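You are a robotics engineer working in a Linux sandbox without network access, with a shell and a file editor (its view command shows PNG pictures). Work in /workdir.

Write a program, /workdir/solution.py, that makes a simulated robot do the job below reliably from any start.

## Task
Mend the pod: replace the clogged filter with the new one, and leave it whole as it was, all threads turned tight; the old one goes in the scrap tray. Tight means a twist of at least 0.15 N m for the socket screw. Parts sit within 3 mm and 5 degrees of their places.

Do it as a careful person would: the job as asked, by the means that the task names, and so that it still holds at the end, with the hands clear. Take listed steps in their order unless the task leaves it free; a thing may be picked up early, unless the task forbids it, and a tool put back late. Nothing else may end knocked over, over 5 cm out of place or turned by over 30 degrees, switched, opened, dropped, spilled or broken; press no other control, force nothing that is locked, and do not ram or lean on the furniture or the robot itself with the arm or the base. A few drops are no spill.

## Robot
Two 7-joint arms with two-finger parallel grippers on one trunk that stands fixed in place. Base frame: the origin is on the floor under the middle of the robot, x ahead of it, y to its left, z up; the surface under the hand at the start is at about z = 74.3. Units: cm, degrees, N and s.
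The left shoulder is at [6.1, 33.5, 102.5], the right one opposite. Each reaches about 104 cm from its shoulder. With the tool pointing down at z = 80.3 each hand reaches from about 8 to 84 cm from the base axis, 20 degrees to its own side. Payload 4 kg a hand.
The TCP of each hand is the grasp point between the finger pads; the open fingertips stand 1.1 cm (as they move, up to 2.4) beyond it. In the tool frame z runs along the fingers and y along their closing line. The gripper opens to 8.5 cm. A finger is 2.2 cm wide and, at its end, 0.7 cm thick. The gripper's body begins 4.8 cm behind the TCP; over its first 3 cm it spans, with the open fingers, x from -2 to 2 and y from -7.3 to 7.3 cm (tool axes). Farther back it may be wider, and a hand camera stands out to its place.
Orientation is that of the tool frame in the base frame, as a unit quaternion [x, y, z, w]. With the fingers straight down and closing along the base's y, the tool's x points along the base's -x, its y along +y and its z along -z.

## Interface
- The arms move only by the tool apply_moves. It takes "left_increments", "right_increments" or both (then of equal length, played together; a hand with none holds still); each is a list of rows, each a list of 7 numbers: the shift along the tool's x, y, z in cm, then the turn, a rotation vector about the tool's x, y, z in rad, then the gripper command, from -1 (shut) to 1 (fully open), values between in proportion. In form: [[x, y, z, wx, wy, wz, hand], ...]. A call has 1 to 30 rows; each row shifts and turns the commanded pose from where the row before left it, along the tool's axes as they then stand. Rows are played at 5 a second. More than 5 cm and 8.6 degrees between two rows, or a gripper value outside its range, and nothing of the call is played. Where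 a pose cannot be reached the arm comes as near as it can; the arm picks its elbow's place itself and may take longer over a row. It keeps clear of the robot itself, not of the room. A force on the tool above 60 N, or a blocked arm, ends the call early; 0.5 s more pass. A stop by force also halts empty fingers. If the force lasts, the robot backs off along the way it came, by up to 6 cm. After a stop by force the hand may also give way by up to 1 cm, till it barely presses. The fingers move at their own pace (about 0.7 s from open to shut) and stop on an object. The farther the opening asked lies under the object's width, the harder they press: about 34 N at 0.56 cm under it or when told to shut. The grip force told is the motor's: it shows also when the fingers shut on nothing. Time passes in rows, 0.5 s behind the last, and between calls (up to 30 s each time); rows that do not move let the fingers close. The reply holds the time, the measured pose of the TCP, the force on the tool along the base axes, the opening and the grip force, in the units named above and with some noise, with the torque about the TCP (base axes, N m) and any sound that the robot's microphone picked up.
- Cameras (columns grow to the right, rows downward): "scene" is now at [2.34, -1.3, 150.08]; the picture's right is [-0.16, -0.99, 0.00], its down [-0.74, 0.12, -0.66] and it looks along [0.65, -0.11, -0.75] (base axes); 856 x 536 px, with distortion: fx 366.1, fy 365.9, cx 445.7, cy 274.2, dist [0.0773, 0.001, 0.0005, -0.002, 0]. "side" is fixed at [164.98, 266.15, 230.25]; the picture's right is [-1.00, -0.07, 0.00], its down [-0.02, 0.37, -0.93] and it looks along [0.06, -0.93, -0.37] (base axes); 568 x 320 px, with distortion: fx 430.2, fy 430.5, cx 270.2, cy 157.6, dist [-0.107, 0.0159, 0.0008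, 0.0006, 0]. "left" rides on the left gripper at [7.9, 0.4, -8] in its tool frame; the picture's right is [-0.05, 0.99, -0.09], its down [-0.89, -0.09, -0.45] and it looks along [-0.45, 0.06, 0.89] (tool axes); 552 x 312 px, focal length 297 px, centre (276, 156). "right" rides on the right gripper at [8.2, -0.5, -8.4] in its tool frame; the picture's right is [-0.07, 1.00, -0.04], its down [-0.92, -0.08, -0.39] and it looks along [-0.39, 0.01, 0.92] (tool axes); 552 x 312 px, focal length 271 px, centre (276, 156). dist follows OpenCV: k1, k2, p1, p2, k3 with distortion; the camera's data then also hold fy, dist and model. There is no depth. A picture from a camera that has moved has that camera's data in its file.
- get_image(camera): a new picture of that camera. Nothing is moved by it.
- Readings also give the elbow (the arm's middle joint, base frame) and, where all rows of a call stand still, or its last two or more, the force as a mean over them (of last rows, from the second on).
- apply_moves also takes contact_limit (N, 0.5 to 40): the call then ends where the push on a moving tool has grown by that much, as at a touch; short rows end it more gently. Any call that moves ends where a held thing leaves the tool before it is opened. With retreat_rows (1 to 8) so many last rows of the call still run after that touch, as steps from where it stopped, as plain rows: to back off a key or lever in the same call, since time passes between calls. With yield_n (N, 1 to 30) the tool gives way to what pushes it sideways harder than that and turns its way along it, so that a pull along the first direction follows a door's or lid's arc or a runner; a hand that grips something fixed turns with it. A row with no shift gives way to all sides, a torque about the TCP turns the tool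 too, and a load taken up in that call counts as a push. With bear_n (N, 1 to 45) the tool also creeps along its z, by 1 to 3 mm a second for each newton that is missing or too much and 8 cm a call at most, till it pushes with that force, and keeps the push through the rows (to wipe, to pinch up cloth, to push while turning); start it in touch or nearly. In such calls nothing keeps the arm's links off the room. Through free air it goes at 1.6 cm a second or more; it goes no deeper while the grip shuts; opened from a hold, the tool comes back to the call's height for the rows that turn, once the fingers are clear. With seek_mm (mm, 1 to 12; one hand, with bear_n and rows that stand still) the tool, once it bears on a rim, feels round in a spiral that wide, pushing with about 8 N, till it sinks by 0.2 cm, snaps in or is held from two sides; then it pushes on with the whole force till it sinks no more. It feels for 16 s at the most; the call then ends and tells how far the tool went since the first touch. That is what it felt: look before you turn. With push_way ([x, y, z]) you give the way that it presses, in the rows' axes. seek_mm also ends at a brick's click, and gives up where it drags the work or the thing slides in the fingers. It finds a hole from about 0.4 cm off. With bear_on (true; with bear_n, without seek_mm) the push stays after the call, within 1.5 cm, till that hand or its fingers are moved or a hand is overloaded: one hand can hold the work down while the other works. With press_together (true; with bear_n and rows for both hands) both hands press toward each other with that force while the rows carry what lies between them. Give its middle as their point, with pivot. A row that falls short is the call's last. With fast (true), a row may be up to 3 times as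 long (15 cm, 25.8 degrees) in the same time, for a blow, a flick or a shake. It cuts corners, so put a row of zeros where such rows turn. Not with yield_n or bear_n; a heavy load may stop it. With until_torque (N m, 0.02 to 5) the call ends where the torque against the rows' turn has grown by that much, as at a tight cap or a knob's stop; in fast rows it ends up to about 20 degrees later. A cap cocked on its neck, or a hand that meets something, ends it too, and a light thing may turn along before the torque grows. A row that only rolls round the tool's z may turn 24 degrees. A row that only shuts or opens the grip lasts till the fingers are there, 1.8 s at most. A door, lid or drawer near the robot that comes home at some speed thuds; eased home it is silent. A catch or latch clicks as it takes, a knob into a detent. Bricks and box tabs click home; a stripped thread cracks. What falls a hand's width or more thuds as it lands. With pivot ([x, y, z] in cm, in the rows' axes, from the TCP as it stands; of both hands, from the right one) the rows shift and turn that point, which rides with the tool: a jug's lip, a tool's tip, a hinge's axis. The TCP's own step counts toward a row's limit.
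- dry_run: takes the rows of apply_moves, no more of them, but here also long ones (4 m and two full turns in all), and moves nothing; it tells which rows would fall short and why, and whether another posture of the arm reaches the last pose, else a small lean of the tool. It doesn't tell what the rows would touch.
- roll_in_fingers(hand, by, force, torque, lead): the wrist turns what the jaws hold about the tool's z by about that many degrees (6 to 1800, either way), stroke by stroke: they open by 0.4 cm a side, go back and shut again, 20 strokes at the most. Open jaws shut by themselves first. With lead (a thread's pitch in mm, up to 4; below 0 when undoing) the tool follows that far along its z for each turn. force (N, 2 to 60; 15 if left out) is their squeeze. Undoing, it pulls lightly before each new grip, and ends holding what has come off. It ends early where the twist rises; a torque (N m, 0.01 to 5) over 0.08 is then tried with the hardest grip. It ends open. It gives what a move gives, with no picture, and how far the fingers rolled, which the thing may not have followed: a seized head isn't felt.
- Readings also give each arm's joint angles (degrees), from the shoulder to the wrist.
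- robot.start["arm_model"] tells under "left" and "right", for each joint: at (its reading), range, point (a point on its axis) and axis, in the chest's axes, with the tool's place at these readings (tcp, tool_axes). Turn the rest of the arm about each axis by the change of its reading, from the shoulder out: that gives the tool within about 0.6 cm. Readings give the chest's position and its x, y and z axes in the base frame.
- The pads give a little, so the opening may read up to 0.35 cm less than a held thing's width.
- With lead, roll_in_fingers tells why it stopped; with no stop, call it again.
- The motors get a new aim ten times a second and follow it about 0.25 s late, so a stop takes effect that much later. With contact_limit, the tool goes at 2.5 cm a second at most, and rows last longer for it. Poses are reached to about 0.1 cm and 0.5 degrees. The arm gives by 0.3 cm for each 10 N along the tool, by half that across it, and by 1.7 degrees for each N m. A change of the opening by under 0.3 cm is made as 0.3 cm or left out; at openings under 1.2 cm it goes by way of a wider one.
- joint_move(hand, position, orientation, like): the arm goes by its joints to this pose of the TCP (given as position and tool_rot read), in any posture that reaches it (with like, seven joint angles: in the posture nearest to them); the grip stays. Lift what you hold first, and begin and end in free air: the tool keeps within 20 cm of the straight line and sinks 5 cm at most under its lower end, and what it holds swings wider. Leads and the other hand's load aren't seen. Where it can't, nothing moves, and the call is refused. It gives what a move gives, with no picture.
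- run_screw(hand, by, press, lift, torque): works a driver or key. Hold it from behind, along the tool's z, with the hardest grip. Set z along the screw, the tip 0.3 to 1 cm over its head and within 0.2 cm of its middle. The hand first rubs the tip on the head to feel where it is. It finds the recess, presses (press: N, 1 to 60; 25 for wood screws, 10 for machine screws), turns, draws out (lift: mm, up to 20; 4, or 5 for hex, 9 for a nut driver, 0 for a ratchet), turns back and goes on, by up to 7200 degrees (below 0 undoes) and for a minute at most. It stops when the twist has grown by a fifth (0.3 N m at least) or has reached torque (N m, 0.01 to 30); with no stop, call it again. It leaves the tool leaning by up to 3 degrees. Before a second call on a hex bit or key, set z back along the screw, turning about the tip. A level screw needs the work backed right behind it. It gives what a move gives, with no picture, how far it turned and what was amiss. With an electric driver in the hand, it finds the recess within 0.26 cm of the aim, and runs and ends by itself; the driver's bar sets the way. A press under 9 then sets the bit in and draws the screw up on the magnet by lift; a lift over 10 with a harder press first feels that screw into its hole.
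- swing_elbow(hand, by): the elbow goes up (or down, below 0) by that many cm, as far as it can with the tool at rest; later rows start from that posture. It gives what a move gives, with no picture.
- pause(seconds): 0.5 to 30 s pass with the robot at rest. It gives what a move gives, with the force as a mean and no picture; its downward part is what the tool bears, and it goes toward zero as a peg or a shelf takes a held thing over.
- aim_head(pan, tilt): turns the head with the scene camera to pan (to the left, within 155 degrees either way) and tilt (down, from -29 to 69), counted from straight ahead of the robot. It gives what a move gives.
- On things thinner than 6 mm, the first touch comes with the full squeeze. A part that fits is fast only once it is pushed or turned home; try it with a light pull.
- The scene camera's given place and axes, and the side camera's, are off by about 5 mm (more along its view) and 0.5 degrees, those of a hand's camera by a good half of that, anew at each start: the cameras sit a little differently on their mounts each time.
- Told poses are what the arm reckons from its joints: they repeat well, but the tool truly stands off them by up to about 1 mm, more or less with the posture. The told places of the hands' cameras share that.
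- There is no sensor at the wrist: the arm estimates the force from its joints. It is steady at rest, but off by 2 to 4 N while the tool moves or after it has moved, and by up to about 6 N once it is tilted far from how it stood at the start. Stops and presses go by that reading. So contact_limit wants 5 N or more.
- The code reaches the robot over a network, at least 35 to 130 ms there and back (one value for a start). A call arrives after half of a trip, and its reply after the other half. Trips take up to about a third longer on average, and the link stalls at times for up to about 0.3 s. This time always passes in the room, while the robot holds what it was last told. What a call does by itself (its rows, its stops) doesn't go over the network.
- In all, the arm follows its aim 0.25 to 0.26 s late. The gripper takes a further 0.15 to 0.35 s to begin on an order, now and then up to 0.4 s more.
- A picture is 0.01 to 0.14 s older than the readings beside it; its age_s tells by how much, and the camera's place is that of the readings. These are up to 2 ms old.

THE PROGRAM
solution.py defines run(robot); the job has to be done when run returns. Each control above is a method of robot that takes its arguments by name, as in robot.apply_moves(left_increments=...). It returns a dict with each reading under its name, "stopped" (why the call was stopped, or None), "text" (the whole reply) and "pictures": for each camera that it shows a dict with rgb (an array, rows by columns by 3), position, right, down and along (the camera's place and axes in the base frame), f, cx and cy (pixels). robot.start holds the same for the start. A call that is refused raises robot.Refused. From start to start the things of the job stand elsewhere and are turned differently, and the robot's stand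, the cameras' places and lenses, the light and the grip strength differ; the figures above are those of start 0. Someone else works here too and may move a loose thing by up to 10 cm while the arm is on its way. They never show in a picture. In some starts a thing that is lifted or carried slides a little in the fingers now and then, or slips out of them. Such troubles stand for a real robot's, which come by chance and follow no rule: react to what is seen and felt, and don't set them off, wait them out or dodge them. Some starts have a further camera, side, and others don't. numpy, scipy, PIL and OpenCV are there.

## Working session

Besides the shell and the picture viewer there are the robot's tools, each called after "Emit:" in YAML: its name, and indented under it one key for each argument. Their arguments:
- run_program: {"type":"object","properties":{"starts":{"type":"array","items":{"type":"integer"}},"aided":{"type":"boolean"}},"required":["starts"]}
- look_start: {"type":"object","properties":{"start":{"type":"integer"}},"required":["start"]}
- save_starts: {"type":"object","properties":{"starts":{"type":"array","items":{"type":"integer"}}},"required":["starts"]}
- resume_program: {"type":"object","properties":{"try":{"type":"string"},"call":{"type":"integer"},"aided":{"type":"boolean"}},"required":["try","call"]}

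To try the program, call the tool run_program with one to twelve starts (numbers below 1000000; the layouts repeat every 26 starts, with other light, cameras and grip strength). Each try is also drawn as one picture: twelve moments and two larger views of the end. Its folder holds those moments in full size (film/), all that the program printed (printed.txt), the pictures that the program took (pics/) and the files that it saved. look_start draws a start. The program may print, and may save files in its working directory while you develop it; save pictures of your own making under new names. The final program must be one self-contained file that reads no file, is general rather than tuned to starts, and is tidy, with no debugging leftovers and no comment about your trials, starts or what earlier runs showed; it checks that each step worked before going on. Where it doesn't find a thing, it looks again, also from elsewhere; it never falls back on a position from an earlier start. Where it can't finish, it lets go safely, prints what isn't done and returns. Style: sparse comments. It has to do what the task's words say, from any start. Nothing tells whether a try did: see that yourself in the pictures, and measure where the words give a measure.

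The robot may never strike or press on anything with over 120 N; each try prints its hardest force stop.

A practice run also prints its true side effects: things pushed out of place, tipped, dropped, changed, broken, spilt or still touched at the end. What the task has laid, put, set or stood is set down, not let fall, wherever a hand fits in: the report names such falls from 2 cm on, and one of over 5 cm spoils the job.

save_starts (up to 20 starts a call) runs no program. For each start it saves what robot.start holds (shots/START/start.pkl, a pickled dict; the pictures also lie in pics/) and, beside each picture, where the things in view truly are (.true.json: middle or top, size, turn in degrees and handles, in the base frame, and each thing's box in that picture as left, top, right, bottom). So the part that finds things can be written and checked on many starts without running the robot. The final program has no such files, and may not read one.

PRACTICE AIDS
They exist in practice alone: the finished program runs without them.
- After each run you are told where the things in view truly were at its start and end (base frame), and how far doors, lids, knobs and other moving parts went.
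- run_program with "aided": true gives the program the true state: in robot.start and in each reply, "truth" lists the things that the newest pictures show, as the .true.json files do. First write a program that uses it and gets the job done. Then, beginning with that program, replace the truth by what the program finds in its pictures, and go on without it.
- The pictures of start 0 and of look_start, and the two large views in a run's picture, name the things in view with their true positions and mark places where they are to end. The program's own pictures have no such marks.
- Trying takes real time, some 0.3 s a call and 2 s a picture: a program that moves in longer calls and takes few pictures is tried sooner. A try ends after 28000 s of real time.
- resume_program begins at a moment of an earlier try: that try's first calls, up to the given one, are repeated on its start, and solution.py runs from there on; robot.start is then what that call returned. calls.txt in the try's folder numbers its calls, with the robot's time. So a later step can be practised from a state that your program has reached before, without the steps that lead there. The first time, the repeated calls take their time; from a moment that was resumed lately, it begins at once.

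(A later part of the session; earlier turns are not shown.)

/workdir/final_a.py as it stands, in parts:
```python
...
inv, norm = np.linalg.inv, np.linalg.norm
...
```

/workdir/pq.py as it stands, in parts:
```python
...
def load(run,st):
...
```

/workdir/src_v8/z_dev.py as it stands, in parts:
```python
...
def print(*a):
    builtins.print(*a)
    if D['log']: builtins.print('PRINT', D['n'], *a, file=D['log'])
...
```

```bash
cd /workdir && cat > endm.py <<'E'
import json,glob,re,cv2,numpy as np,sys
P={16:(68.2,9.4,81.5),17:(71.9,-18.3,82.7),18:(68.7,.5,82.6),19:(67.8,14.9,82.3),20:(64.4,28.5,81.9),21:(68.9,16.4,82.5),22:(68.9,20.2,81.4),23:(64.1,30.8,80.9),24:(61.6,30.7,82.6),25:(67.6,8.5,82.4)}
T=[]
for s,p in P.items():
    d=f'runs/044_start{s}'; F=sorted(glob.glob(d+'/pics/*.json'),key=lambda f:int(f.split('/')[-1].split('_')[0]))
    tiles=[]
    for f in F[::-1][:12]:
        j=json.load(open(f)); v=np.array(p)-j['position']; z=v@j['along']
        if z<5 or j['along'][2]<-.6: continue
        u,w=j['cx']+j['f']*(v@j['right'])/z,j['cy']+j['f']*(v@j['down'])/z
        if not(20<u<530 and 10<w<300) or np.linalg.norm(v)>38: continue
        im=cv2.imread(f[:-4]+'png'); ang=np.degrees(np.arctan2(j['right'][2],-j['down'][2]))
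        M=cv2.getRotationMatrix2D((u,w),ang,z/17); M[:,2]+=(160-u,120-w); tiles.append(cv2.warpAffine(im,M,(320,210))); break
    if not tiles: tiles=[np.zeros((210,320,3),np.uint8)]
    e=cv2.imread(sorted(glob.glob(d+'/film/*'))[-1]); tiles.append(e[190:380,290:610])
    t=np.vstack(tiles); cv2.putText(t,str(s),(4,18),0,.6,(0,255,255),2); T.append(t)
cv2.imwrite('pics/a.png',np.vstack([np.hstack(T[:5]),np.hstack(T[5:])]))
E
python3 endm.py
```

```text
(no output)
```

View /workdir/pics/a.png

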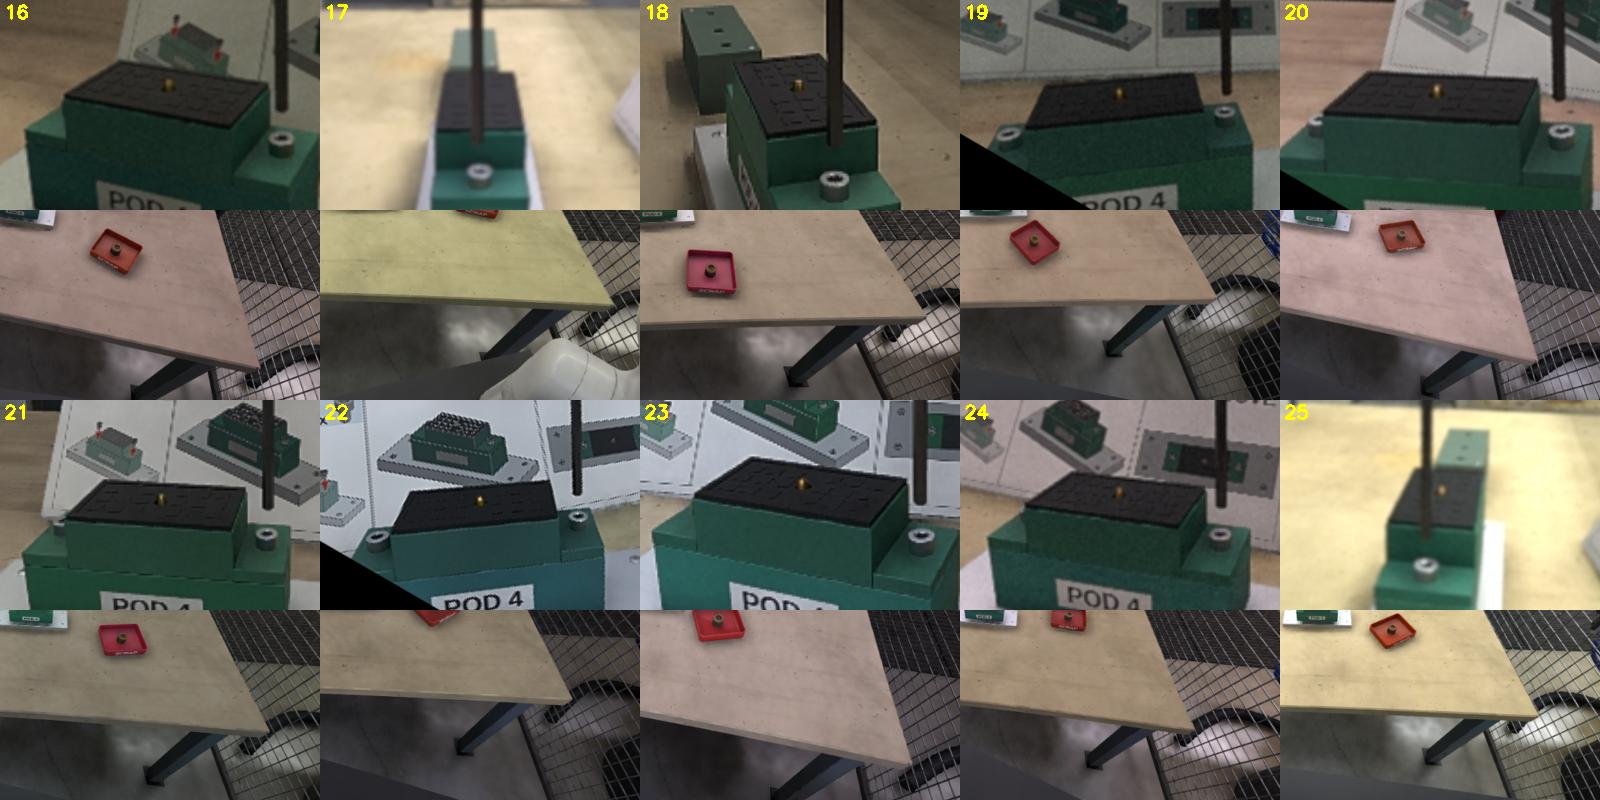

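```bash
cd /workdir && python3 - <<'E'
import json,glob,cv2,numpy as np
T=[]
for s in (16,17):
    F=sorted(glob.glob(f'runs/044_start{s}/pics/*.png'),key=lambda f:int(f.split('/')[-1].split('_')[0])); T.append(cv2.imread(F[-1]))
p=np.array((71.9,-18.3,82.7))
for f in F[::-1]:
    j=json.load(open(f[:-3]+'json')); v=p-j['position']
    if j['along'][2]<-.7 and abs(v@j['right'])<1 and abs(v@j['down']+2.5)<2 and 18<v@j['along']<26: T.append(cv2.imread(f)); print(f); break
cv2.imwrite('pics/a.png',np.hstack(T))
E
```

```text
runs/044_start17/pics/852_right.png
```

View /workdir/pics/a.png

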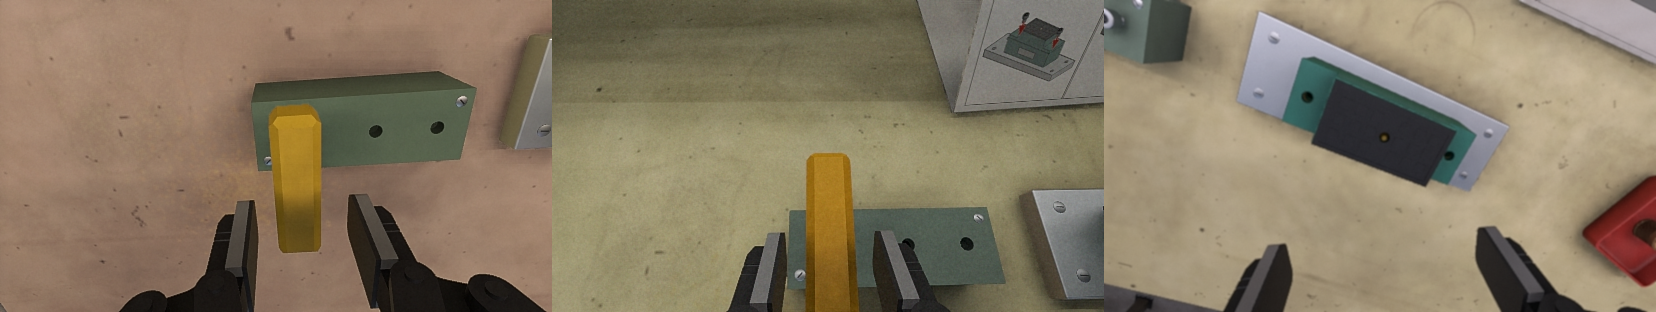

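Emit:
run_program:
  starts: [5217,5218,5219,5220,5221,5222,5223,5224,5225,5216,7803,7810]

```text
start 5217: the program ran to its end; ended at 2569 s after 1976 calls; force stops 0; side effects: none; picture: runs/045_start5217/film.png
truly, at the start (base frame, cm): new filter middle [65.2, -38.3, 76.4], turned -134.0 degrees; suction plate middle [71.9, -18.3, 82.7], turned -105.0 degrees; socket screw middle [73.5, -12.2, 81.6], turned -105.0 degrees; socket screw middle [70.3, -24.4, 81.6], turned -105.0 degrees; scrap tray top [61.5, -55.4, 75.3], turned -120.0 degrees; scrap tray middle [61.5, -55.4, 76.3], turned -120.0 degrees; tee handle hex key middle [79.1, 11.3, 81.2], turned -105.0 degrees
truly, at the end (base frame, cm): new filter middle [71.9, -18.3, 81.0], turned -89.0 degrees; suction plate middle [71.9, -18.3, 82.7], turned -104.0 degrees; socket screw middle [73.5, -12.2, 81.6], turned -174.0 degrees; socket screw middle [70.3, -24.4, 81.6], turned -115.0 degrees; clogged filter middle [61.6, -55.5, 76.8], turned -179.0 degrees; scrap tray top [61.5, -55.4, 75.3], turned -120.0 degrees; scrap tray middle [61.5, -55.4, 76.3], turned -120.0 degrees
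Trying again: the key has shifted in the fingers.
Trying again: the key could not be turned.
Trying again: the key could not be turned.
Trying again: the socket screw does not show in the fingers.
Trying again: the fingers did not close on the socket screw.
The pod is mended.

start 5218: the program ran to its end; ended at 1696 s after 1251 calls; force stops 0; side effects: none; picture: runs/045_start5218/film.png
truly, at the start (base frame, cm): new filter middle [80.9, -1.9, 76.3], turned 75.0 degrees; suction plate middle [68.7, 0.5, 82.6], turned -88.0 degrees; socket screw middle [68.5, 6.8, 81.5], turned -88.0 degrees; socket screw middle [69.0, -5.8, 81.5], turned -88.0 degrees; scrap tray top [47.7, -15.4, 75.2], turned -94.0 degrees; scrap tray middle [47.7, -15.4, 76.2], turned -94.0 degrees; tee handle hex key middle [67.0, 31.0, 81.1], turned -88.0 degrees
truly, at the end (base frame, cm): new filter middle [68.7, 0.5, 80.9], turned 107.0 degrees; suction plate middle [68.7, 0.5, 82.6], turned -88.0 degrees; socket screw middle [68.5, 6.8, 81.5], turned -74.0 degrees; socket screw middle [69.0, -5.8, 81.5], turned -54.0 degrees; clogged filter middle [47.8, -15.3, 76.7], turned -93.0 degrees; scrap tray top [47.7, -15.4, 75.2], turned -94.0 degrees; tee handle hex key middle [67.0, 31.0, 81.1], turned -88.0 degrees
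Trying again: the touch valve slipped out of the fingers.
Trying again: the suction plate slipped out of the fingers.
Trying again: the key has shifted in the fingers.
The pod is mended.

start 5219: the program ran to its end; ended at 1127 s after 768 calls; force stops 0; side effects: none; picture: runs/045_start5219/film.png
truly, at the start (base frame, cm): new filter middle [81.0, 14.6, 75.9], turned -139.0 degrees; suction plate middle [67.7, 14.9, 82.3], turned -79.0 degrees; socket screw middle [66.5, 21.1, 81.2], turned -79.0 degrees; socket screw middle [69.0, 8.7, 81.2], turned -79.0 degrees; scrap tray top [55.3, -2.0, 74.9], turned 45.0 degrees; tee handle hex key middle [61.3, 44.7, 80.7], turned -79.0 degrees; scrap tray middle [55.3, -2.0, 76.0], turned 45.0 degrees
truly, at the end (base frame, cm): new filter middle [67.8, 14.8, 80.5], turned 176.0 degrees; suction plate middle [67.8, 14.9, 82.3], turned -79.0 degrees; socket screw middle [66.5, 21.1, 81.2], turned 23.0 degrees; clogged filter middle [55.3, -2.1, 76.4], turned -75.0 degrees; scrap tray top [55.3, -2.0, 74.9], turned 45.0 degrees; tee handle hex key middle [61.3, 44.6, 80.7], turned -79.0 degrees
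The pod is mended.

start 5220: the program ran to its end; ended at 1309 s after 920 calls; force stops 0; side effects: none; picture: runs/045_start5220/film.png
truly, at the start (base frame, cm): new filter middle [75.8, 20.9, 75.6], turned -133.0 degrees; suction plate middle [64.4, 28.4, 81.9], turned -82.0 degrees; socket screw middle [63.5, 34.7, 80.8], turned -82.0 degrees; socket screw middle [65.3, 22.2, 80.8], turned -82.0 degrees; scrap tray top [66.5, -2.7, 74.5], turned -60.0 degrees; tee handle hex key middle [59.5, 58.6, 80.4], turned -82.0 degrees; scrap tray middle [66.5, -2.7, 75.5], turned -60.0 degrees
truly, at the end (base frame, cm): new filter middle [64.5, 28.4, 80.2], turned 175.0 degrees; suction plate middle [64.4, 28.4, 81.9], turned -81.0 degrees; socket screw middle [65.3, 22.2, 80.8], turned -59.0 degrees; clogged filter middle [66.6, -2.8, 76.0], turned -60.0 degrees; scrap tray top [66.5, -2.7, 74.5], turned -60.0 degrees; tee handle hex key middle [59.6, 58.5, 80.4], turned -82.0 degrees
Trying again: the key has shifted in the fingers.
Trying again: the key has shifted in the fingers.
Trying again: the key has shifted in the fingers.
The pod is mended.

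start 5221: the program ran to its end; ended at 1203 s after 855 calls; force stops 0; side effects: none; picture: runs/045_start5221/film.png
truly, at the start (base frame, cm): new filter middle [63.0, 6.7, 76.2], turned 39.0 degrees; suction plate middle [68.9, 16.4, 82.5], turned -82.0 degrees; socket screw middle [68.0, 22.6, 81.4], turned -82.0 degrees; socket screw middle [69.8, 10.1, 81.4], turned -82.0 degrees; scrap tray top [65.5, -15.4, 75.1], turned -75.0 degrees; scrap tray middle [65.5, -15.4, 76.1], turned -75.0 degrees; tee handle hex key middle [64.1, 46.5, 81.0], turned -82.0 degrees
truly, at the end (base frame, cm): suction plate middle [68.9, 16.3, 82.5], turned -82.0 degrees; socket screw middle [68.0, 22.6, 81.4], turned -29.0 degrees; socket screw middle [69.8, 10.1, 81.4], turned -97.0 degrees; clogged filter middle [65.6, -15.4, 76.6], turned -75.0 degrees; scrap tray top [65.5, -15.4, 75.1], turned -75.0 degrees; tee handle hex key middle [64.1, 46.3, 81.0], turned -82.0 degrees
Trying again: the key has shifted in the fingers.
The pod is mended.

start 5222: the program ran to its end; ended at 1281 s after 892 calls; force stops 0; side effects: none; picture: runs/045_start5222/film.png
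truly, at the start (base frame, cm): new filter middle [58.9, 4.1, 75.0], turned 1.0 degrees; suction plate middle [69.0, 20.1, 81.4], turned -78.0 degrees; socket screw middle [67.7, 26.3, 80.3], turned -78.0 degrees; socket screw middle [70.2, 13.9, 80.3], turned -78.0 degrees; scrap tray top [71.8, -12.6, 73.9], turned -44.0 degrees; tee handle hex key middle [62.2, 49.9, 79.8], turned -78.0 degrees; scrap tray middle [71.8, -12.6, 75.0], turned -44.0 degrees
truly, at the end (base frame, cm): suction plate middle [68.9, 20.1, 81.4], turned -78.0 degrees; socket screw middle [67.7, 26.3, 80.3], turned 167.0 degrees; socket screw middle [70.2, 13.9, 80.3], turned -78.0 degrees; clogged filter middle [71.8, -12.6, 75.4], turned -74.0 degrees; scrap tray top [71.8, -12.6, 73.9], turned -44.0 degrees; tee handle hex key middle [62.1, 49.8, 79.8], turned -78.0 degrees
Trying again: the key has shifted in the fingers.
Trying again: the touch valve slipped out of the fingers.
The pod is mended.

start 5223: the program ran to its end; ended at 1395 s after 1057 calls; force stops 0; side effects: none; picture: runs/045_start5223/film.png
truly, at the start (base frame, cm): new filter middle [68.2, 39.3, 74.5], turned -84.0 degrees; touch valve middle [64.1, 30.8, 81.5], turned -79.0 degrees; suction plate middle [64.1, 30.8, 80.9], turned -79.0 degrees; socket screw middle [62.8, 37.0, 79.8], turned -79.0 degrees; socket screw middle [65.3, 24.6, 79.8], turned -79.0 degrees; scrap tray top [62.1, 6.6, 73.4], turned 119.0 degrees; tee handle hex key middle [57.6, 60.6, 79.3], turned -79.0 degrees; scrap tray middle [62.1, 6.6, 74.6], turned 119.0 degrees; vacuum pod leaflet middle [85.5, 44.5, 86.6], turned -70.0 degrees
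truly, at the end (base frame, cm): new filter middle [64.1, 30.8, 79.1], turned -156.0 degrees; suction plate middle [64.1, 30.8, 80.9], turned -79.0 degrees; socket screw middle [62.8, 37.0, 79.8], turned -105.0 degrees; socket screw middle [65.3, 24.6, 79.8], turned -164.0 degrees; clogged filter middle [62.1, 6.5, 74.9], turned -54.0 degrees; scrap tray top [62.1, 6.6, 73.4], turned 119.0 degrees; tee handle hex key middle [57.6, 60.7, 79.3], turned -79.0 degrees
Trying again: the new filter cannot be put there as it is held.
Trying again: the key has shifted in the fingers.
Trying again: the key has shifted in the fingers.
The pod is mended.

start 5224: the program ran to its end; ended at 1068 s after 754 calls; force stops 0; side effects: none; picture: runs/045_start5224/film.png
truly, at the start (base frame, cm): new filter middle [55.5, 17.6, 76.2], turned -72.0 degrees; suction plate middle [61.6, 30.7, 82.6], turned -75.0 degrees; socket screw middle [60.0, 36.8, 81.5], turned -75.0 degrees; socket screw middle [63.3, 24.6, 81.5], turned -75.0 degrees; scrap tray top [73.4, -0.7, 75.1], turned -81.0 degrees; tee handle hex key middle [53.3, 60.0, 81.0], turned -75.0 degrees; vacuum pod leaflet middle [80.8, 46.9, 87.7], turned -82.0 degrees
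truly, at the end (base frame, cm): new filter middle [61.6, 30.8, 80.8], turned -89.0 degrees; suction plate middle [61.6, 30.7, 82.6], turned -75.0 degrees; socket screw middle [60.0, 36.8, 81.5], turned -19.0 degrees; socket screw middle [63.3, 24.6, 81.5], turned -72.0 degrees; clogged filter middle [73.4, -0.8, 76.6], turned -81.0 degrees; scrap tray top [73.4, -0.7, 75.1], turned -81.0 degrees; tee handle hex key middle [53.3, 60.0, 81.0], turned -75.0 degrees
The pod is mended.

start 5225: the program ran to its end; ended at 1176 s after 876 calls; force stops 0; side effects: none; picture: runs/045_start5225/film.png
truly, at the start (base frame, cm): new filter middle [54.7, 4.8, 76.0], turned -123.0 degrees; suction plate middle [67.7, 8.5, 82.4], turned -86.0 degrees; socket screw middle [67.2, 14.8, 81.3], turned -86.0 degrees; socket screw middle [68.1, 2.2, 81.3], turned -86.0 degrees; scrap tray top [63.9, -19.5, 74.9], turned -57.0 degrees; tee handle hex key middle [64.9, 38.9, 80.8], turned -86.0 degrees; scrap tray middle [63.9, -19.5, 75.9], turned -57.0 degrees
truly, at the end (base frame, cm): new filter middle [67.7, 8.5, 80.6], turned -150.0 degrees; suction plate middle [67.7, 8.5, 82.4], turned -86.0 degrees; clogged filter middle [64.1, -19.4, 76.4], turned -117.0 degrees; scrap tray top [63.9, -19.5, 74.9], turned -57.0 degrees; tee handle hex key middle [64.8, 38.8, 80.8], turned -85.0 degrees
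The pod is mended.

start 5216: the program ran to its end; ended at 1256 s after 805 calls; force stops 0; side effects: none; picture: runs/045_start5216/film.png
truly, at the start (base frame, cm): new filter middle [51.4, -8.5, 75.1], turned -159.0 degrees; suction plate middle [68.2, 9.4, 81.5], turned -95.0 degrees; socket screw middle [68.8, 15.6, 80.4], turned -95.0 degrees; socket screw middle [67.7, 3.1, 80.4], turned -95.0 degrees; scrap tray top [55.8, -22.2, 74.0], turned -121.0 degrees; scrap tray middle [55.8, -22.2, 75.1], turned -121.0 degrees; tee handle hex key middle [70.4, 39.8, 79.9], turned -95.0 degrees
truly, at the end (base frame, cm): new filter middle [68.2, 9.3, 79.7], turned -163.0 degrees; suction plate middle [68.2, 9.3, 81.5], turned -96.0 degrees; socket screw middle [68.8, 15.6, 80.9], turned 100.0 degrees; socket screw middle [67.7, 3.1, 80.9], turned -111.0 degrees; clogged filter middle [55.9, -22.1, 75.5], turned -121.0 degrees; scrap tray top [55.8, -22.2, 74.0], turned -121.0 degrees
Trying again: the key has shifted in the fingers.
Trying again: the suction plate slipped out of the fingers.
Trying again: the socket screw slipped out of the fingers.
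Trying again: the socket screw is not where it should be.
Trying again: the socket screw does not come away.
Trying again: the socket screw does not come away.
Trying again: the socket screw does not come away.
Trying again: the socket screw does not come away.
Trying again: the socket screw does not come away.
Trying again: the socket screw does not come away.
Trying again: the socket screw does not come away.
Trying again: the socket screw does not come away.
Trying again: the socket screw does not come away.
Stopped: the socket screw does not come away. Not done: put in the second screw; tighten the screws and put the key back.

start 7803: the program ran to its end; ended at 1092 s after 760 calls; force stops 0; side effects: none; picture: runs/045_start7803/film.png
truly, at the start (base frame, cm): new filter middle [69.1, -10.5, 75.7], turned -29.0 degrees; touch valve middle [66.4, 15.1, 82.7], turned -82.0 degrees; suction plate middle [66.4, 15.2, 82.1], turned -82.0 degrees; socket screw middle [65.6, 21.4, 81.0], turned -82.0 degrees; socket screw middle [67.2, 8.9, 81.0], turned -82.0 degrees; scrap tray top [56.5, -6.4, 74.6], turned -88.0 degrees; scrap tray middle [56.5, -6.4, 75.7], turned -88.0 degrees; tee handle hex key middle [61.9, 45.3, 80.5], turned -82.0 degrees
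truly, at the end (base frame, cm): new filter middle [66.4, 15.2, 80.3], turned -49.0 degrees; suction plate middle [66.4, 15.2, 82.1], turned -82.0 degrees; socket screw middle [65.6, 21.4, 81.0], turned -55.0 degrees; socket screw middle [67.2, 8.9, 81.0], turned -76.0 degrees; clogged filter middle [56.5, -6.3, 76.1], turned -58.0 degrees; scrap tray top [56.5, -6.4, 74.6], turned -88.0 degrees; tee handle hex key middle [61.9, 45.5, 80.5], turned -83.0 degrees
The pod is mended.

start 7810: the program ran to its end; ended at 1373 s after 1123 calls; force stops 0; side effects: none; picture: runs/045_start7810/film.png
truly, at the start (base frame, cm): new filter middle [64.3, 1.4, 75.6], turned 146.0 degrees; suction plate middle [70.6, -9.2, 81.9], turned -98.0 degrees; socket screw middle [71.5, -3.0, 80.8], turned -98.0 degrees; socket screw middle [69.6, -15.5, 80.8], turned -98.0 degrees; scrap tray top [58.1, -42.1, 74.5], turned -119.0 degrees; scrap tray middle [58.1, -42.1, 75.6], turned -119.0 degrees; tee handle hex key middle [74.6, 21.0, 80.4], turned -98.0 degrees
truly, at the end (base frame, cm): suction plate middle [70.6, -9.2, 81.9], turned -98.0 degrees; socket screw middle [71.5, -3.0, 80.8], turned -81.0 degrees; socket screw middle [69.6, -15.5, 80.8], turned -55.0 degrees; clogged filter middle [58.1, -42.0, 76.0], turned -149.0 degrees; scrap tray top [58.1, -42.1, 74.5], turned -119.0 degrees; scrap tray middle [58.1, -42.1, 75.6], turned -119.0 degrees
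The pod is mended.
```

```bash
cd /workdir; python3 - <<'E'
import json,glob,cv2,numpy as np
F=sorted(glob.glob('runs/045_start5216/pics/*.png'),key=lambda f:int(f.split('/')[-1].split('_')[0]))
T=[]; p=np.array((67.7,3.1,81.3))
for f in F[-45:-21]:
    j=json.load(open(f[:-3]+'json')); v=p-j['position']; z=v@j['along']
    u,w=j['cx']+j['f']*(v@j['right'])/z,j['cy']+j['f']*(v@j['down'])/z
    im=cv2.imread(f)
    if 0<u<552 and 0<w<312: M=cv2.getRotationMatrix2D((u,w),0,z/11); M[:,2]+=(130-u,90-w); t=cv2.warpAffine(im,M,(260,180))
    else: t=cv2.resize(im,(260,180))
    cv2.putText(t,f.split('/')[-1][:-4],(4,14),0,.45,(0,255,255),1); T.append(t)
cv2.imwrite('pics/a.png',np.vstack([np.hstack(T[k:k+6]) for k in range(0,24,6)]))
E
```

```text
(no output)
```

View /workdir/pics/a.png

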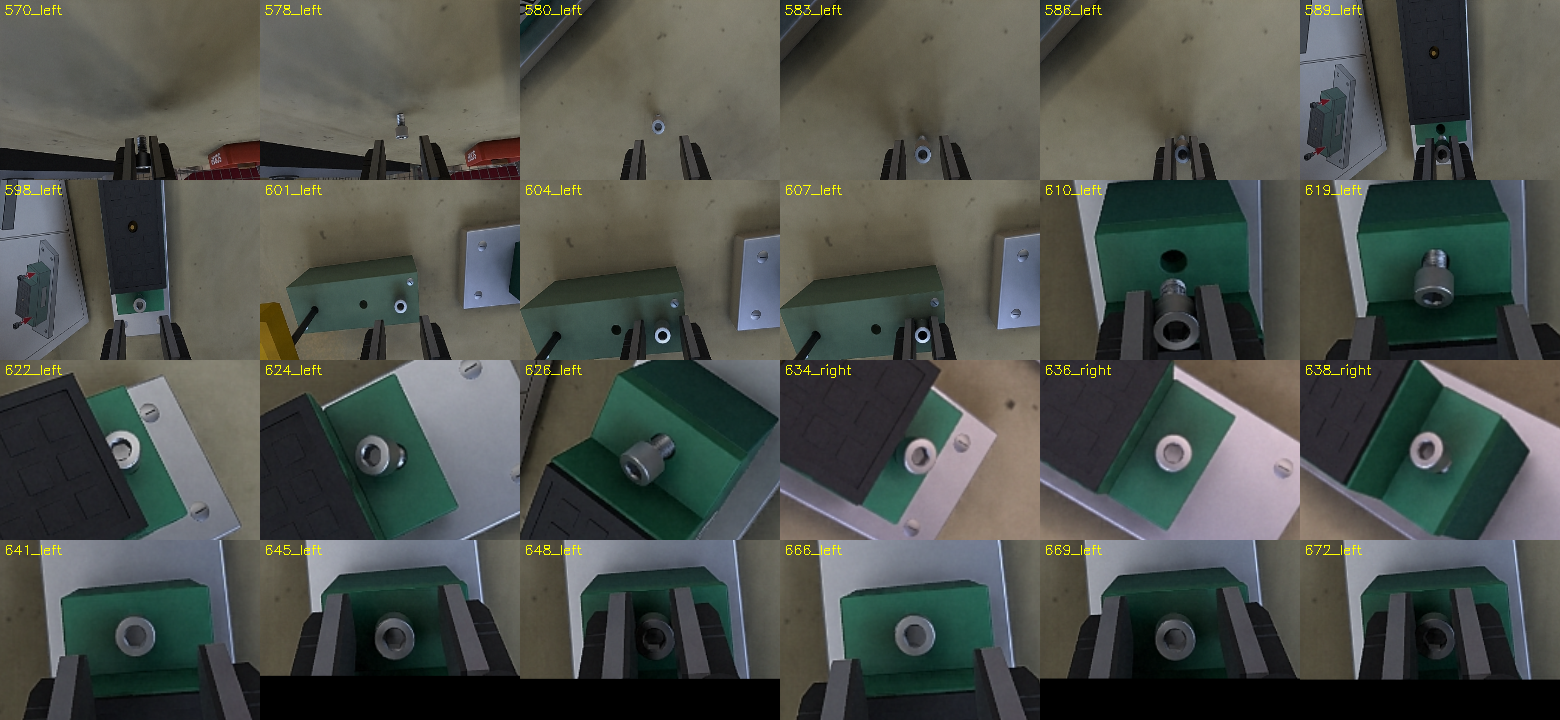

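```bash
cd /workdir && ls && cmp solution.py final_a.py && echo same && wc -l solution.py src/* && cat src/g_job*
```

```text
allloc.py
allloc.txt
allloc_prev.txt
build.py
d_col.py
d_parts.py
d_parts2.py
d_pod.py
dev.py
df.py
e1.py
e10.py
e11.py
e12.py
e2.py
e3.py
e4.py
e5.py
e6.py
e7.py
e8.py
e9.py
ed.py
endm.py
ev.sh
final_a.py
findonly.py
holds.pkl
holds2.pkl
inj.sh
inject.py
inject_o.py
inject_s.py
lg.sh
lib0.py
lib1.py
lint.py
locsum.py
lv.py
mont.py
nov.pkl
pics
pk.sh
pq.py
runs
shots
sl.py
slides.py
so.py
solution.py
src
src_v1
src_v2
src_v3
src_v4
src_v5
src_v6
src_v7
src_v8
start0
sv.py
t1.py
t10.py
t11.py
t12.py
t13.py
t14.py
t15.py
t16.py
t17.py
t18.py
t19.py
t2.py
t20.py
t21.py
t22.py
t23.py
t24.py
t25.out
t25.py
t25_new.txt
t25_screw.txt
t25_valve.txt
t3.py
t3_key.txt
t3_new.txt
t3_plate.txt
t3_screw.txt
t3_valve.txt
t4.py
t5.py
t6.py
t7.py
t8.py
t9.py
t_find.py
tc.sh
tr.py
tu.sh
xb.sh
xl.py
xo.sh
xt.py
same
  1950 solution.py
    70 src/a_geometry.py
   298 src/b_vision.py
   187 src/c_things.py
   245 src/d_arm.py
   316 src/e_bench.py
   502 src/f_handling.py
   356 src/g_job.py
    55 src/z_dev.py
  3979 total
from f_handling import *
# ---------------------------------------------------------------- the screws

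PLAY = 4  # of the key in a socket, to either side
TIGHT = 0.5  # N m: well over the 0.15 asked for, so that the twist stands clear of the reading's noise
CLEAR = -1.6
UNDO, TIGHTEN = 1, -1


class Thread:
    """A screw's place in the pod, and how the held key drives it there. Depths are the key's, under the head's top."""

    def __init__(self, handler, screw, side):
        self.handler, self.screw, self.side = handler, screw, side
        self.turns, self.tight = 0.0, False  # turns out from tight
        self.start = self.end = self.flats = None
        self.offset = np.zeros(3)

    def seat_at(self, rise):
        return self.handler.bench.pod.pose @ shift(0, self.side * SCREW_Y, PLATE_SEAT - THREAD + rise)

    @property
    def mouth(self):
        return self.seat_at(THREAD)

    @property
    def rise(self):
        return np.clip(self.turns * LEAD, 0, THREAD)

    @property
    def top(self):
        return carry(self.seat_at(self.rise), SCREW_TOP * Z)

    @property
    def depth(self):
        return self.top[2] + self.offset[2] - self.handler.bench.key.pose[2, 3]

    def key_at(self, depth, yaw, aside=0.0):
        return upright(self.top + self.offset + aside - depth * Z, yaw) @ inv(self.handler.arm.hold)

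    def arc(self, depth, start, end, aside=0.0, step=8.35):
        return [self.key_at(depth, yaw, aside) for yaw in np.linspace(start, end, int(abs(end - start) / step) + 2)[1:]]

    def sweep(self, arm, hold):
        """Cost and ends of the best range of the key's yaw, a multiple of 60, in which the arm can work here."""
        strains = [arm.strain(upright(carry(self.mouth, (SCREW_TOP - CLEAR) * Z), yaw) @ inv(hold))
                   for yaw in range(0, 360, 10)] * 2
        return min((max(strains[k:k + span // 10 + 2]) + 600 / span, 10 * k + 5, 10 * k + 5 + span)
                   for span in (240, 180, 120, 60) for k in range(36))

    def approach(self, way):
        """Brings the key over the screw and the other hand's camera beside it, and feels the key's height."""
        handler, arm = self.handler, self.handler.arm
        cost, *ends = self.sweep(arm, inv(arm.grip.pose))
        if cost == np.inf:
            raise Mishap("the key cannot be turned as it is held")
        self.start, self.end = ends[::way]
        self.offset = np.zeros(3)
        handler.travel(arm, self.key_at(CLEAR, self.start))
        handler.watch(self.top + 5 * Z, self.arc(CLEAR, ends[0] - 30, ends[1] + 10, step=20))
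        self.gauge()
        beside = -1.7 * handler.bench.pod.pose[:3, 0]
        for _ in range(3):
            arm.move([self.key_at(-0.6, self.start, beside)])
            error = arm.feel(self.key_at(SCREW_TOP - SHANK + self.rise, self.start, beside))
            arm.move([self.key_at(CLEAR, self.start)])
            if self.gauge() < 0.15:
                self.offset[2] = error
                break

    def gauge(self):
        arm, slid = self.handler.arm, self.handler.gauge()
        change = arm.grip.pose @ arm.hold
        if change[2, 3] < -1 or tilt_of(change) > 6:
            raise Mishap("the key has shifted in the fingers")
        return slid

    def rub(self, yaw, angle, radius, aside):
        """Rubs the key on the head in a growing spiral while it turns by that angle, then presses it down."""
        spiral = [radius * k / 24 * np.array([np.cos(0.9 * k), np.sin(0.9 * k), 0]) for k in range(25)]
        poses = [self.key_at(0.3, yaw + angle * k / 24 + PLAY * np.sin(1.3 * k), aside + offset)
                 for k, offset in enumerate(spiral)]
        self.handler.arm.play(poses + [self.key_at(SOCKET + 0.05, yaw + angle, aside)], stride=0.5, until_torque=1.0)

    @property
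    def seated(self):
        return self.depth > 0.6 * SOCKET

    def seat(self, way):
        """Gets the key into the socket, at the angle of its flats if that is known. Returns the key's yaw."""
        arm = self.handler.arm
        tries = [(self.flats, aside) for aside in sunflower(3, 0.1) if self.flats is not None]
        for flats, aside in tries + [(None, aside) for aside in sunflower(20, 0.075)]:
            yaw = self.start if flats is None else self.start + way * (((flats - self.start) * way + 2) % 60 - 2)
            self.swing(self.key_at(CLEAR, yaw, aside))
            self.gauge()
            arm.move([self.key_at(-0.3, yaw, aside)])
            arm.play([self.key_at(SOCKET + 0.05, yaw, aside)], stride=0.5)
            first = self.depth  #DEV
            if not self.seated:
                angle, radius = (60 * way, 0.25) if flats is None else (0, 0.4)
                self.rub(yaw, angle, radius, aside)
                yaw += angle
            note("peck", flats is None, first, self.depth, aside[:2], self.offset)  #DEV
            if self.seated:
                self.offset[:2] += 0.7 * (self.handler.bench.key.pose[:2, 3] - self.top[:2] - self.offset[:2])
                return yaw
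            self.draw_out(yaw)
        raise Mishap("the key does not go into the socket")

    def swing(self, pose):
        """Turns the lifted key about its shaft to that pose, by the way that the wrist allows."""
        arm = self.handler.arm
        angle = arm.attitude(pose)[2] - arm.attitude(arm.aim)[2]
        angle += wrap(yaw_of(pose @ arm.hold) - yaw_of(arm.aim @ arm.hold) - angle)
        tip = place_of(pose @ arm.hold)
        arm.move([turn_about(tip, Z * back) @ pose for back in np.linspace(-angle, 0, int(abs(angle) / 15) + 2)[1:]],
                 swing=16, stride=8, fast=True)

    def draw_out(self, yaw):
        for twist in (0, 5, -5, 10, -10):
            self.handler.arm.play([self.key_at(self.depth, yaw + twist), self.key_at(CLEAR, yaw + twist)], stride=0.7)
            if self.depth < CLEAR + 0.4:
                return
        raise Mishap("the key jams in the socket")

    def finish_stroke(self, start, end):
        self.flats, self.turns = end, self.turns + (end - start) / 360
        self.screw.pose = self.seat_at(self.rise)
        self.draw_out(end)

    @property
    def free(self):
        return self.turns > THREAD / LEAD + 0.02

    def undo(self):
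        """Turns the screw just out of its thread, for a loose one can jam. It stays standing in the plate."""
        self.approach(UNDO)
        while not self.free:
            yaw = self.seat(UNDO)
            end = min(self.end, yaw + 360 * (THREAD / LEAD - self.turns) + 20)
            if not self.handler.arm.play(self.arc(SOCKET, yaw, end + PLAY), until_torque=2.0):
                raise Mishap("the key could not be turned")
            note("stroke", self.depth, self.turns, self.handler.arm.read("contact_force"), self.handler.arm.read("ft_torque"))  #DEV
            self.finish_stroke(yaw, end)

    def wind(self, yaw):
        """One stroke that tightens, in small steps. Returns whether the screw held against the key."""
        arm = self.handler.arm
        idle = [arm.read("ft_torque")[2]]
        for step in np.array_split(np.arange(self.end - PLAY, yaw, 8)[::-1], (yaw - self.end + 20) // 16):
            arm.play([self.key_at(SOCKET + 0.2, angle) for angle in step])
            loaded = arm.read("ft_torque")[2]
            if loaded - np.clip(np.median(idle), -0.3, 0.2) > TIGHT:
                arm.play([self.key_at(SOCKET + 0.2, step[-1] + PLAY + 2)])
                note("eased", loaded, arm.read("ft_torque")[2], idle, self.depth, self.turns + (step[-1] - yaw) / 360)  #DEV
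                if loaded - arm.read("ft_torque")[2] > TIGHT - 0.15:
                    self.turns = (self.rise + SOCKET - self.depth) / LEAD
                    self.draw_out(step[-1] + PLAY + 2)
                    return True
            idle.append(loaded)
        note("wind", self.depth, self.turns, min(idle), max(idle))  #DEV
        self.finish_stroke(yaw, self.end)
        return False

    def tighten(self):
        """Turns the screw in until it holds against the key, by whose height its head must then be down."""
        self.approach(TIGHTEN)
        while not self.wind(self.seat(TIGHTEN)):
            if self.turns < -3:
                raise Stuck("a screw does not take hold")
        if self.rise > THREAD / 2:
            self.undo()
            raise Mishap("a screw holds before its head is down")
        self.tight, self.screw.pose = True, self.seat_at(0)


# ---------------------------------------------------------------- the job

class Job:
    def __init__(self, robot):
        self.handler = Handler(robot)
        self.bench = self.handler.bench
        self.threads = [Thread(self.handler, screw, side) for screw, side in zip(self.bench.screws, (1, -1))]

    def on_pod(self, z):
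        return self.bench.pod.pose @ shift(z=z)

    def find_pod(self):
        handler, bench = self.handler, self.bench
        for arm in handler.arms:
            arm.unfold()
        bench.pod.lose()
        if not any(bench.notice(handler.overview(pan), bench.pod) for pan in (8, -20, 35)):
            raise Stuck("the pod is nowhere to be seen")
        nearest = handler.nearest_arm(place_of(bench.pod.pose))
        for arm in sorted(handler.arms, key=lambda arm: arm is not nearest):
            handler.use(arm)
            handler.sight_pod(arm is nearest)
        bench.pod.shape = BODY
        for thing, z in ((bench.old, FILTER_SEAT), (bench.valve, VALVE_SEAT), (bench.plate, PLATE_SEAT)):
            thing.pose = self.on_pod(z)
        for thread in self.threads:
            thread.screw.pose = thread.seat_at(0)

    def find_things(self):
        handler, bench = self.handler, self.bench
        view = handler.overview(0.7 * bench.pod.pose[1, 3])
        for thing in (bench.key, bench.rack, bench.tray):
            bench.notice(view, thing)
        bench.survey(view)
        bench.notice(view, bench.new)
        bench.new.lose()
        for thing in (bench.rack, bench.tray, bench.new):
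            if thing.pose is None:
                handler.search(thing)

    def find_berths(self):
        """Measures the rack, the key's hole in it and the spare holes, in which the screws can wait."""
        handler, rack, key = self.handler, self.bench.rack, self.bench.key
        if rack.pose is None:
            handler.search(rack)
        handler.use(handler.nearest_arm(place_of(rack.pose)))
        for distance, slack in ((26, 3), (19, 0.5)):
            handler.look(carry(rack.pose, RACK_TOP * Z), distance)
            handler.expect(rack, slack)
            holes = [rack.pose @ shift(0, y, KEY_FLOOR) for y in RACK_HOLES]
            if key.pose is None:
                key.seats = [hole @ turn(Z * yaw) for hole in holes for yaw in range(-90, 90, 15)]
                key.last_seen = holes[1]
                handler.search(key)
            holes.sort(key=lambda hole: norm(place_of(hole - key.pose)))
            key.pose = upright(place_of(holes[0]), yaw_of(key.pose))
        handler.expect(key, 1)
        key.berth = upright(place_of(holes[0]), yaw_of(key.pose))
        for screw, hole in zip(self.bench.screws, holes[1:]):
            screw.berth = hole @ shift(z=SCREW_FLOOR - KEY_FLOOR)

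    def take_key(self, threads):
        handler, key = self.handler, self.bench.key
        cost, arm, grip = min(((handler.strain(arm, shift(z=2) @ key.pose @ grip.pose)
                                + sum(thread.sweep(arm, inv(grip.pose))[0] for thread in threads), arm, grip)
                               for arm, grip in product(handler.arms, DRIVING_GRIPS)), key=lambda option: option[0])
        if cost == np.inf:
            raise Stuck("no arm reaches both the key and the screws")
        note("key plan", cost, arm.attitude(key.pose @ grip.pose))  #DEV
        handler.take(key, arm, grip)

    def drive(self, threads, action):
        handler, key = self.handler, self.bench.key
        if key.pose is None:
            handler.search(key)
        if moved(KEY, key.pose, key.berth) > 1:
            handler.bring(key, [(0, key.berth), (3, key.berth @ turn(Z * 180))])
            key.pose = key.berth
        if threads:
            self.take_key(threads)
            for thread in threads:
                action(thread)
                handler.dismiss()
            handler.put([(0, key.berth)])

    def on_table(self, thing, y, cost=0):
        """Goals on the table in front of the pod, this far along it."""
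        places = self.bench.free_places(thing, carry(self.bench.pod.pose, (-12, y, 0)))
        return [(cost + k / 2, place) for k, place in enumerate(places)]

    def undo_screws(self):
        self.drive([thread for thread in self.threads if not thread.free], Thread.undo)

    def take_out_screw(self, thread):
        self.undo_screws()
        try:
            self.handler.bring(thread.screw, [(0, thread.screw.berth)] + self.on_table(thread.screw, 20, cost=3))
        except Fast:
            thread.turns -= 0.5
            raise

    def set_aside(self, thing, y):
        self.handler.bring(thing, self.on_table(thing, y))

    def scrap(self):
        """Looks whether the clogged filter is in the tray, and puts it there if not."""
        handler, tray, old = self.handler, self.bench.tray, self.bench.old
        for _ in range(3):
            tray.lose()
            handler.search(tray)
            if old.pose is None:
                handler.search(old)
            if (abs(carry(inv(tray.pose) @ old.pose, FILTER.middle)) < tray.shape.corners.max(0) - (1, 1, 0)).all():
                handler.look_at(old, 23)
                return handler.expect(old, 1)
            handler.bring(old, [(0, tray.pose @ shift(z=TRAY_FLOOR))])
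        raise Mishap("the clogged filter is not in the tray")

    def fit_in(self, thing, z):
        self.handler.bring(thing, [(0, self.on_pod(z))])

    def close_pod(self):
        """Fits the plate, and looks before and after that the valve is in its place."""
        handler, plate, valve, seat = self.handler, self.bench.plate, self.bench.valve, self.on_pod(VALVE_SEAT)
        if plate.pose is None:
            handler.search(plate)
        if gap(PLATE, plate.pose, [(VALVE, seat)]) > 3:
            if valve.pose is None or norm(place_of(valve.pose - seat)) > 0.5:
                self.fit_in(valve, VALVE_SEAT)
            handler.look_at(valve, 22)
            handler.expect(valve, 0.4)
        self.fit_in(plate, PLATE_SEAT)
        if not self.bench.shows_stem(handler.look_at(plate, 22)):
            self.set_aside(plate, -11)
            raise Mishap("the touch valve does not show in the plate")

    def put_in_screw(self, thread):
        self.handler.bring(thread.screw, [(0, thread.mouth)])
        thread.turns, thread.flats = THREAD / LEAD, None

    def tighten_screws(self):
        self.drive([thread for thread in self.threads if not thread.tight], Thread.tighten)

    def steps(self):
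        bench = self.bench
        return [("find the pod", self.find_pod),
                ("find the tray and the new filter", self.find_things),
                ("find the key", self.find_berths),
                ("undo the screws", self.undo_screws),
                ("take out the first screw", self.take_out_screw, self.threads[0]),
                ("take out the second screw", self.take_out_screw, self.threads[1]),
                ("take off the suction plate", self.set_aside, bench.plate, -11),
                ("take off the touch valve", self.set_aside, bench.valve, 6),
                ("put the clogged filter in the scrap tray", self.scrap),
                ("fit the new filter", self.fit_in, bench.new, FILTER_SEAT),
                ("fit the touch valve", self.fit_in, bench.valve, VALVE_SEAT),
                ("fit the suction plate", self.close_pod),
                ("put in the first screw", self.put_in_screw, self.threads[0]),
                ("put in the second screw", self.put_in_screw, self.threads[1]),
                ("tighten the screws and put the key back", self.tighten_screws)]


def run(robot):
    robot = dev_start(robot)  #DEV
    job = Job(robot)
    steps = job.steps()
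    try:
        while steps:
            note("STEP", steps[0][0], job=job)  #DEV
            job.handler.persist(*steps[0][1:])
            del steps[0]
        print("The pod is mended.")
    except (Stuck, robot.Refused) as reason:
        print(f"Stopped: {reason}. Not done: {'; '.join(step[0] for step in steps)}.")
        with suppress(Stuck, robot.Refused):
            job.handler.recover()
    with suppress(Mishap, robot.Refused):
        job.handler.use(None)
    dev_end(job)  #DEV
```

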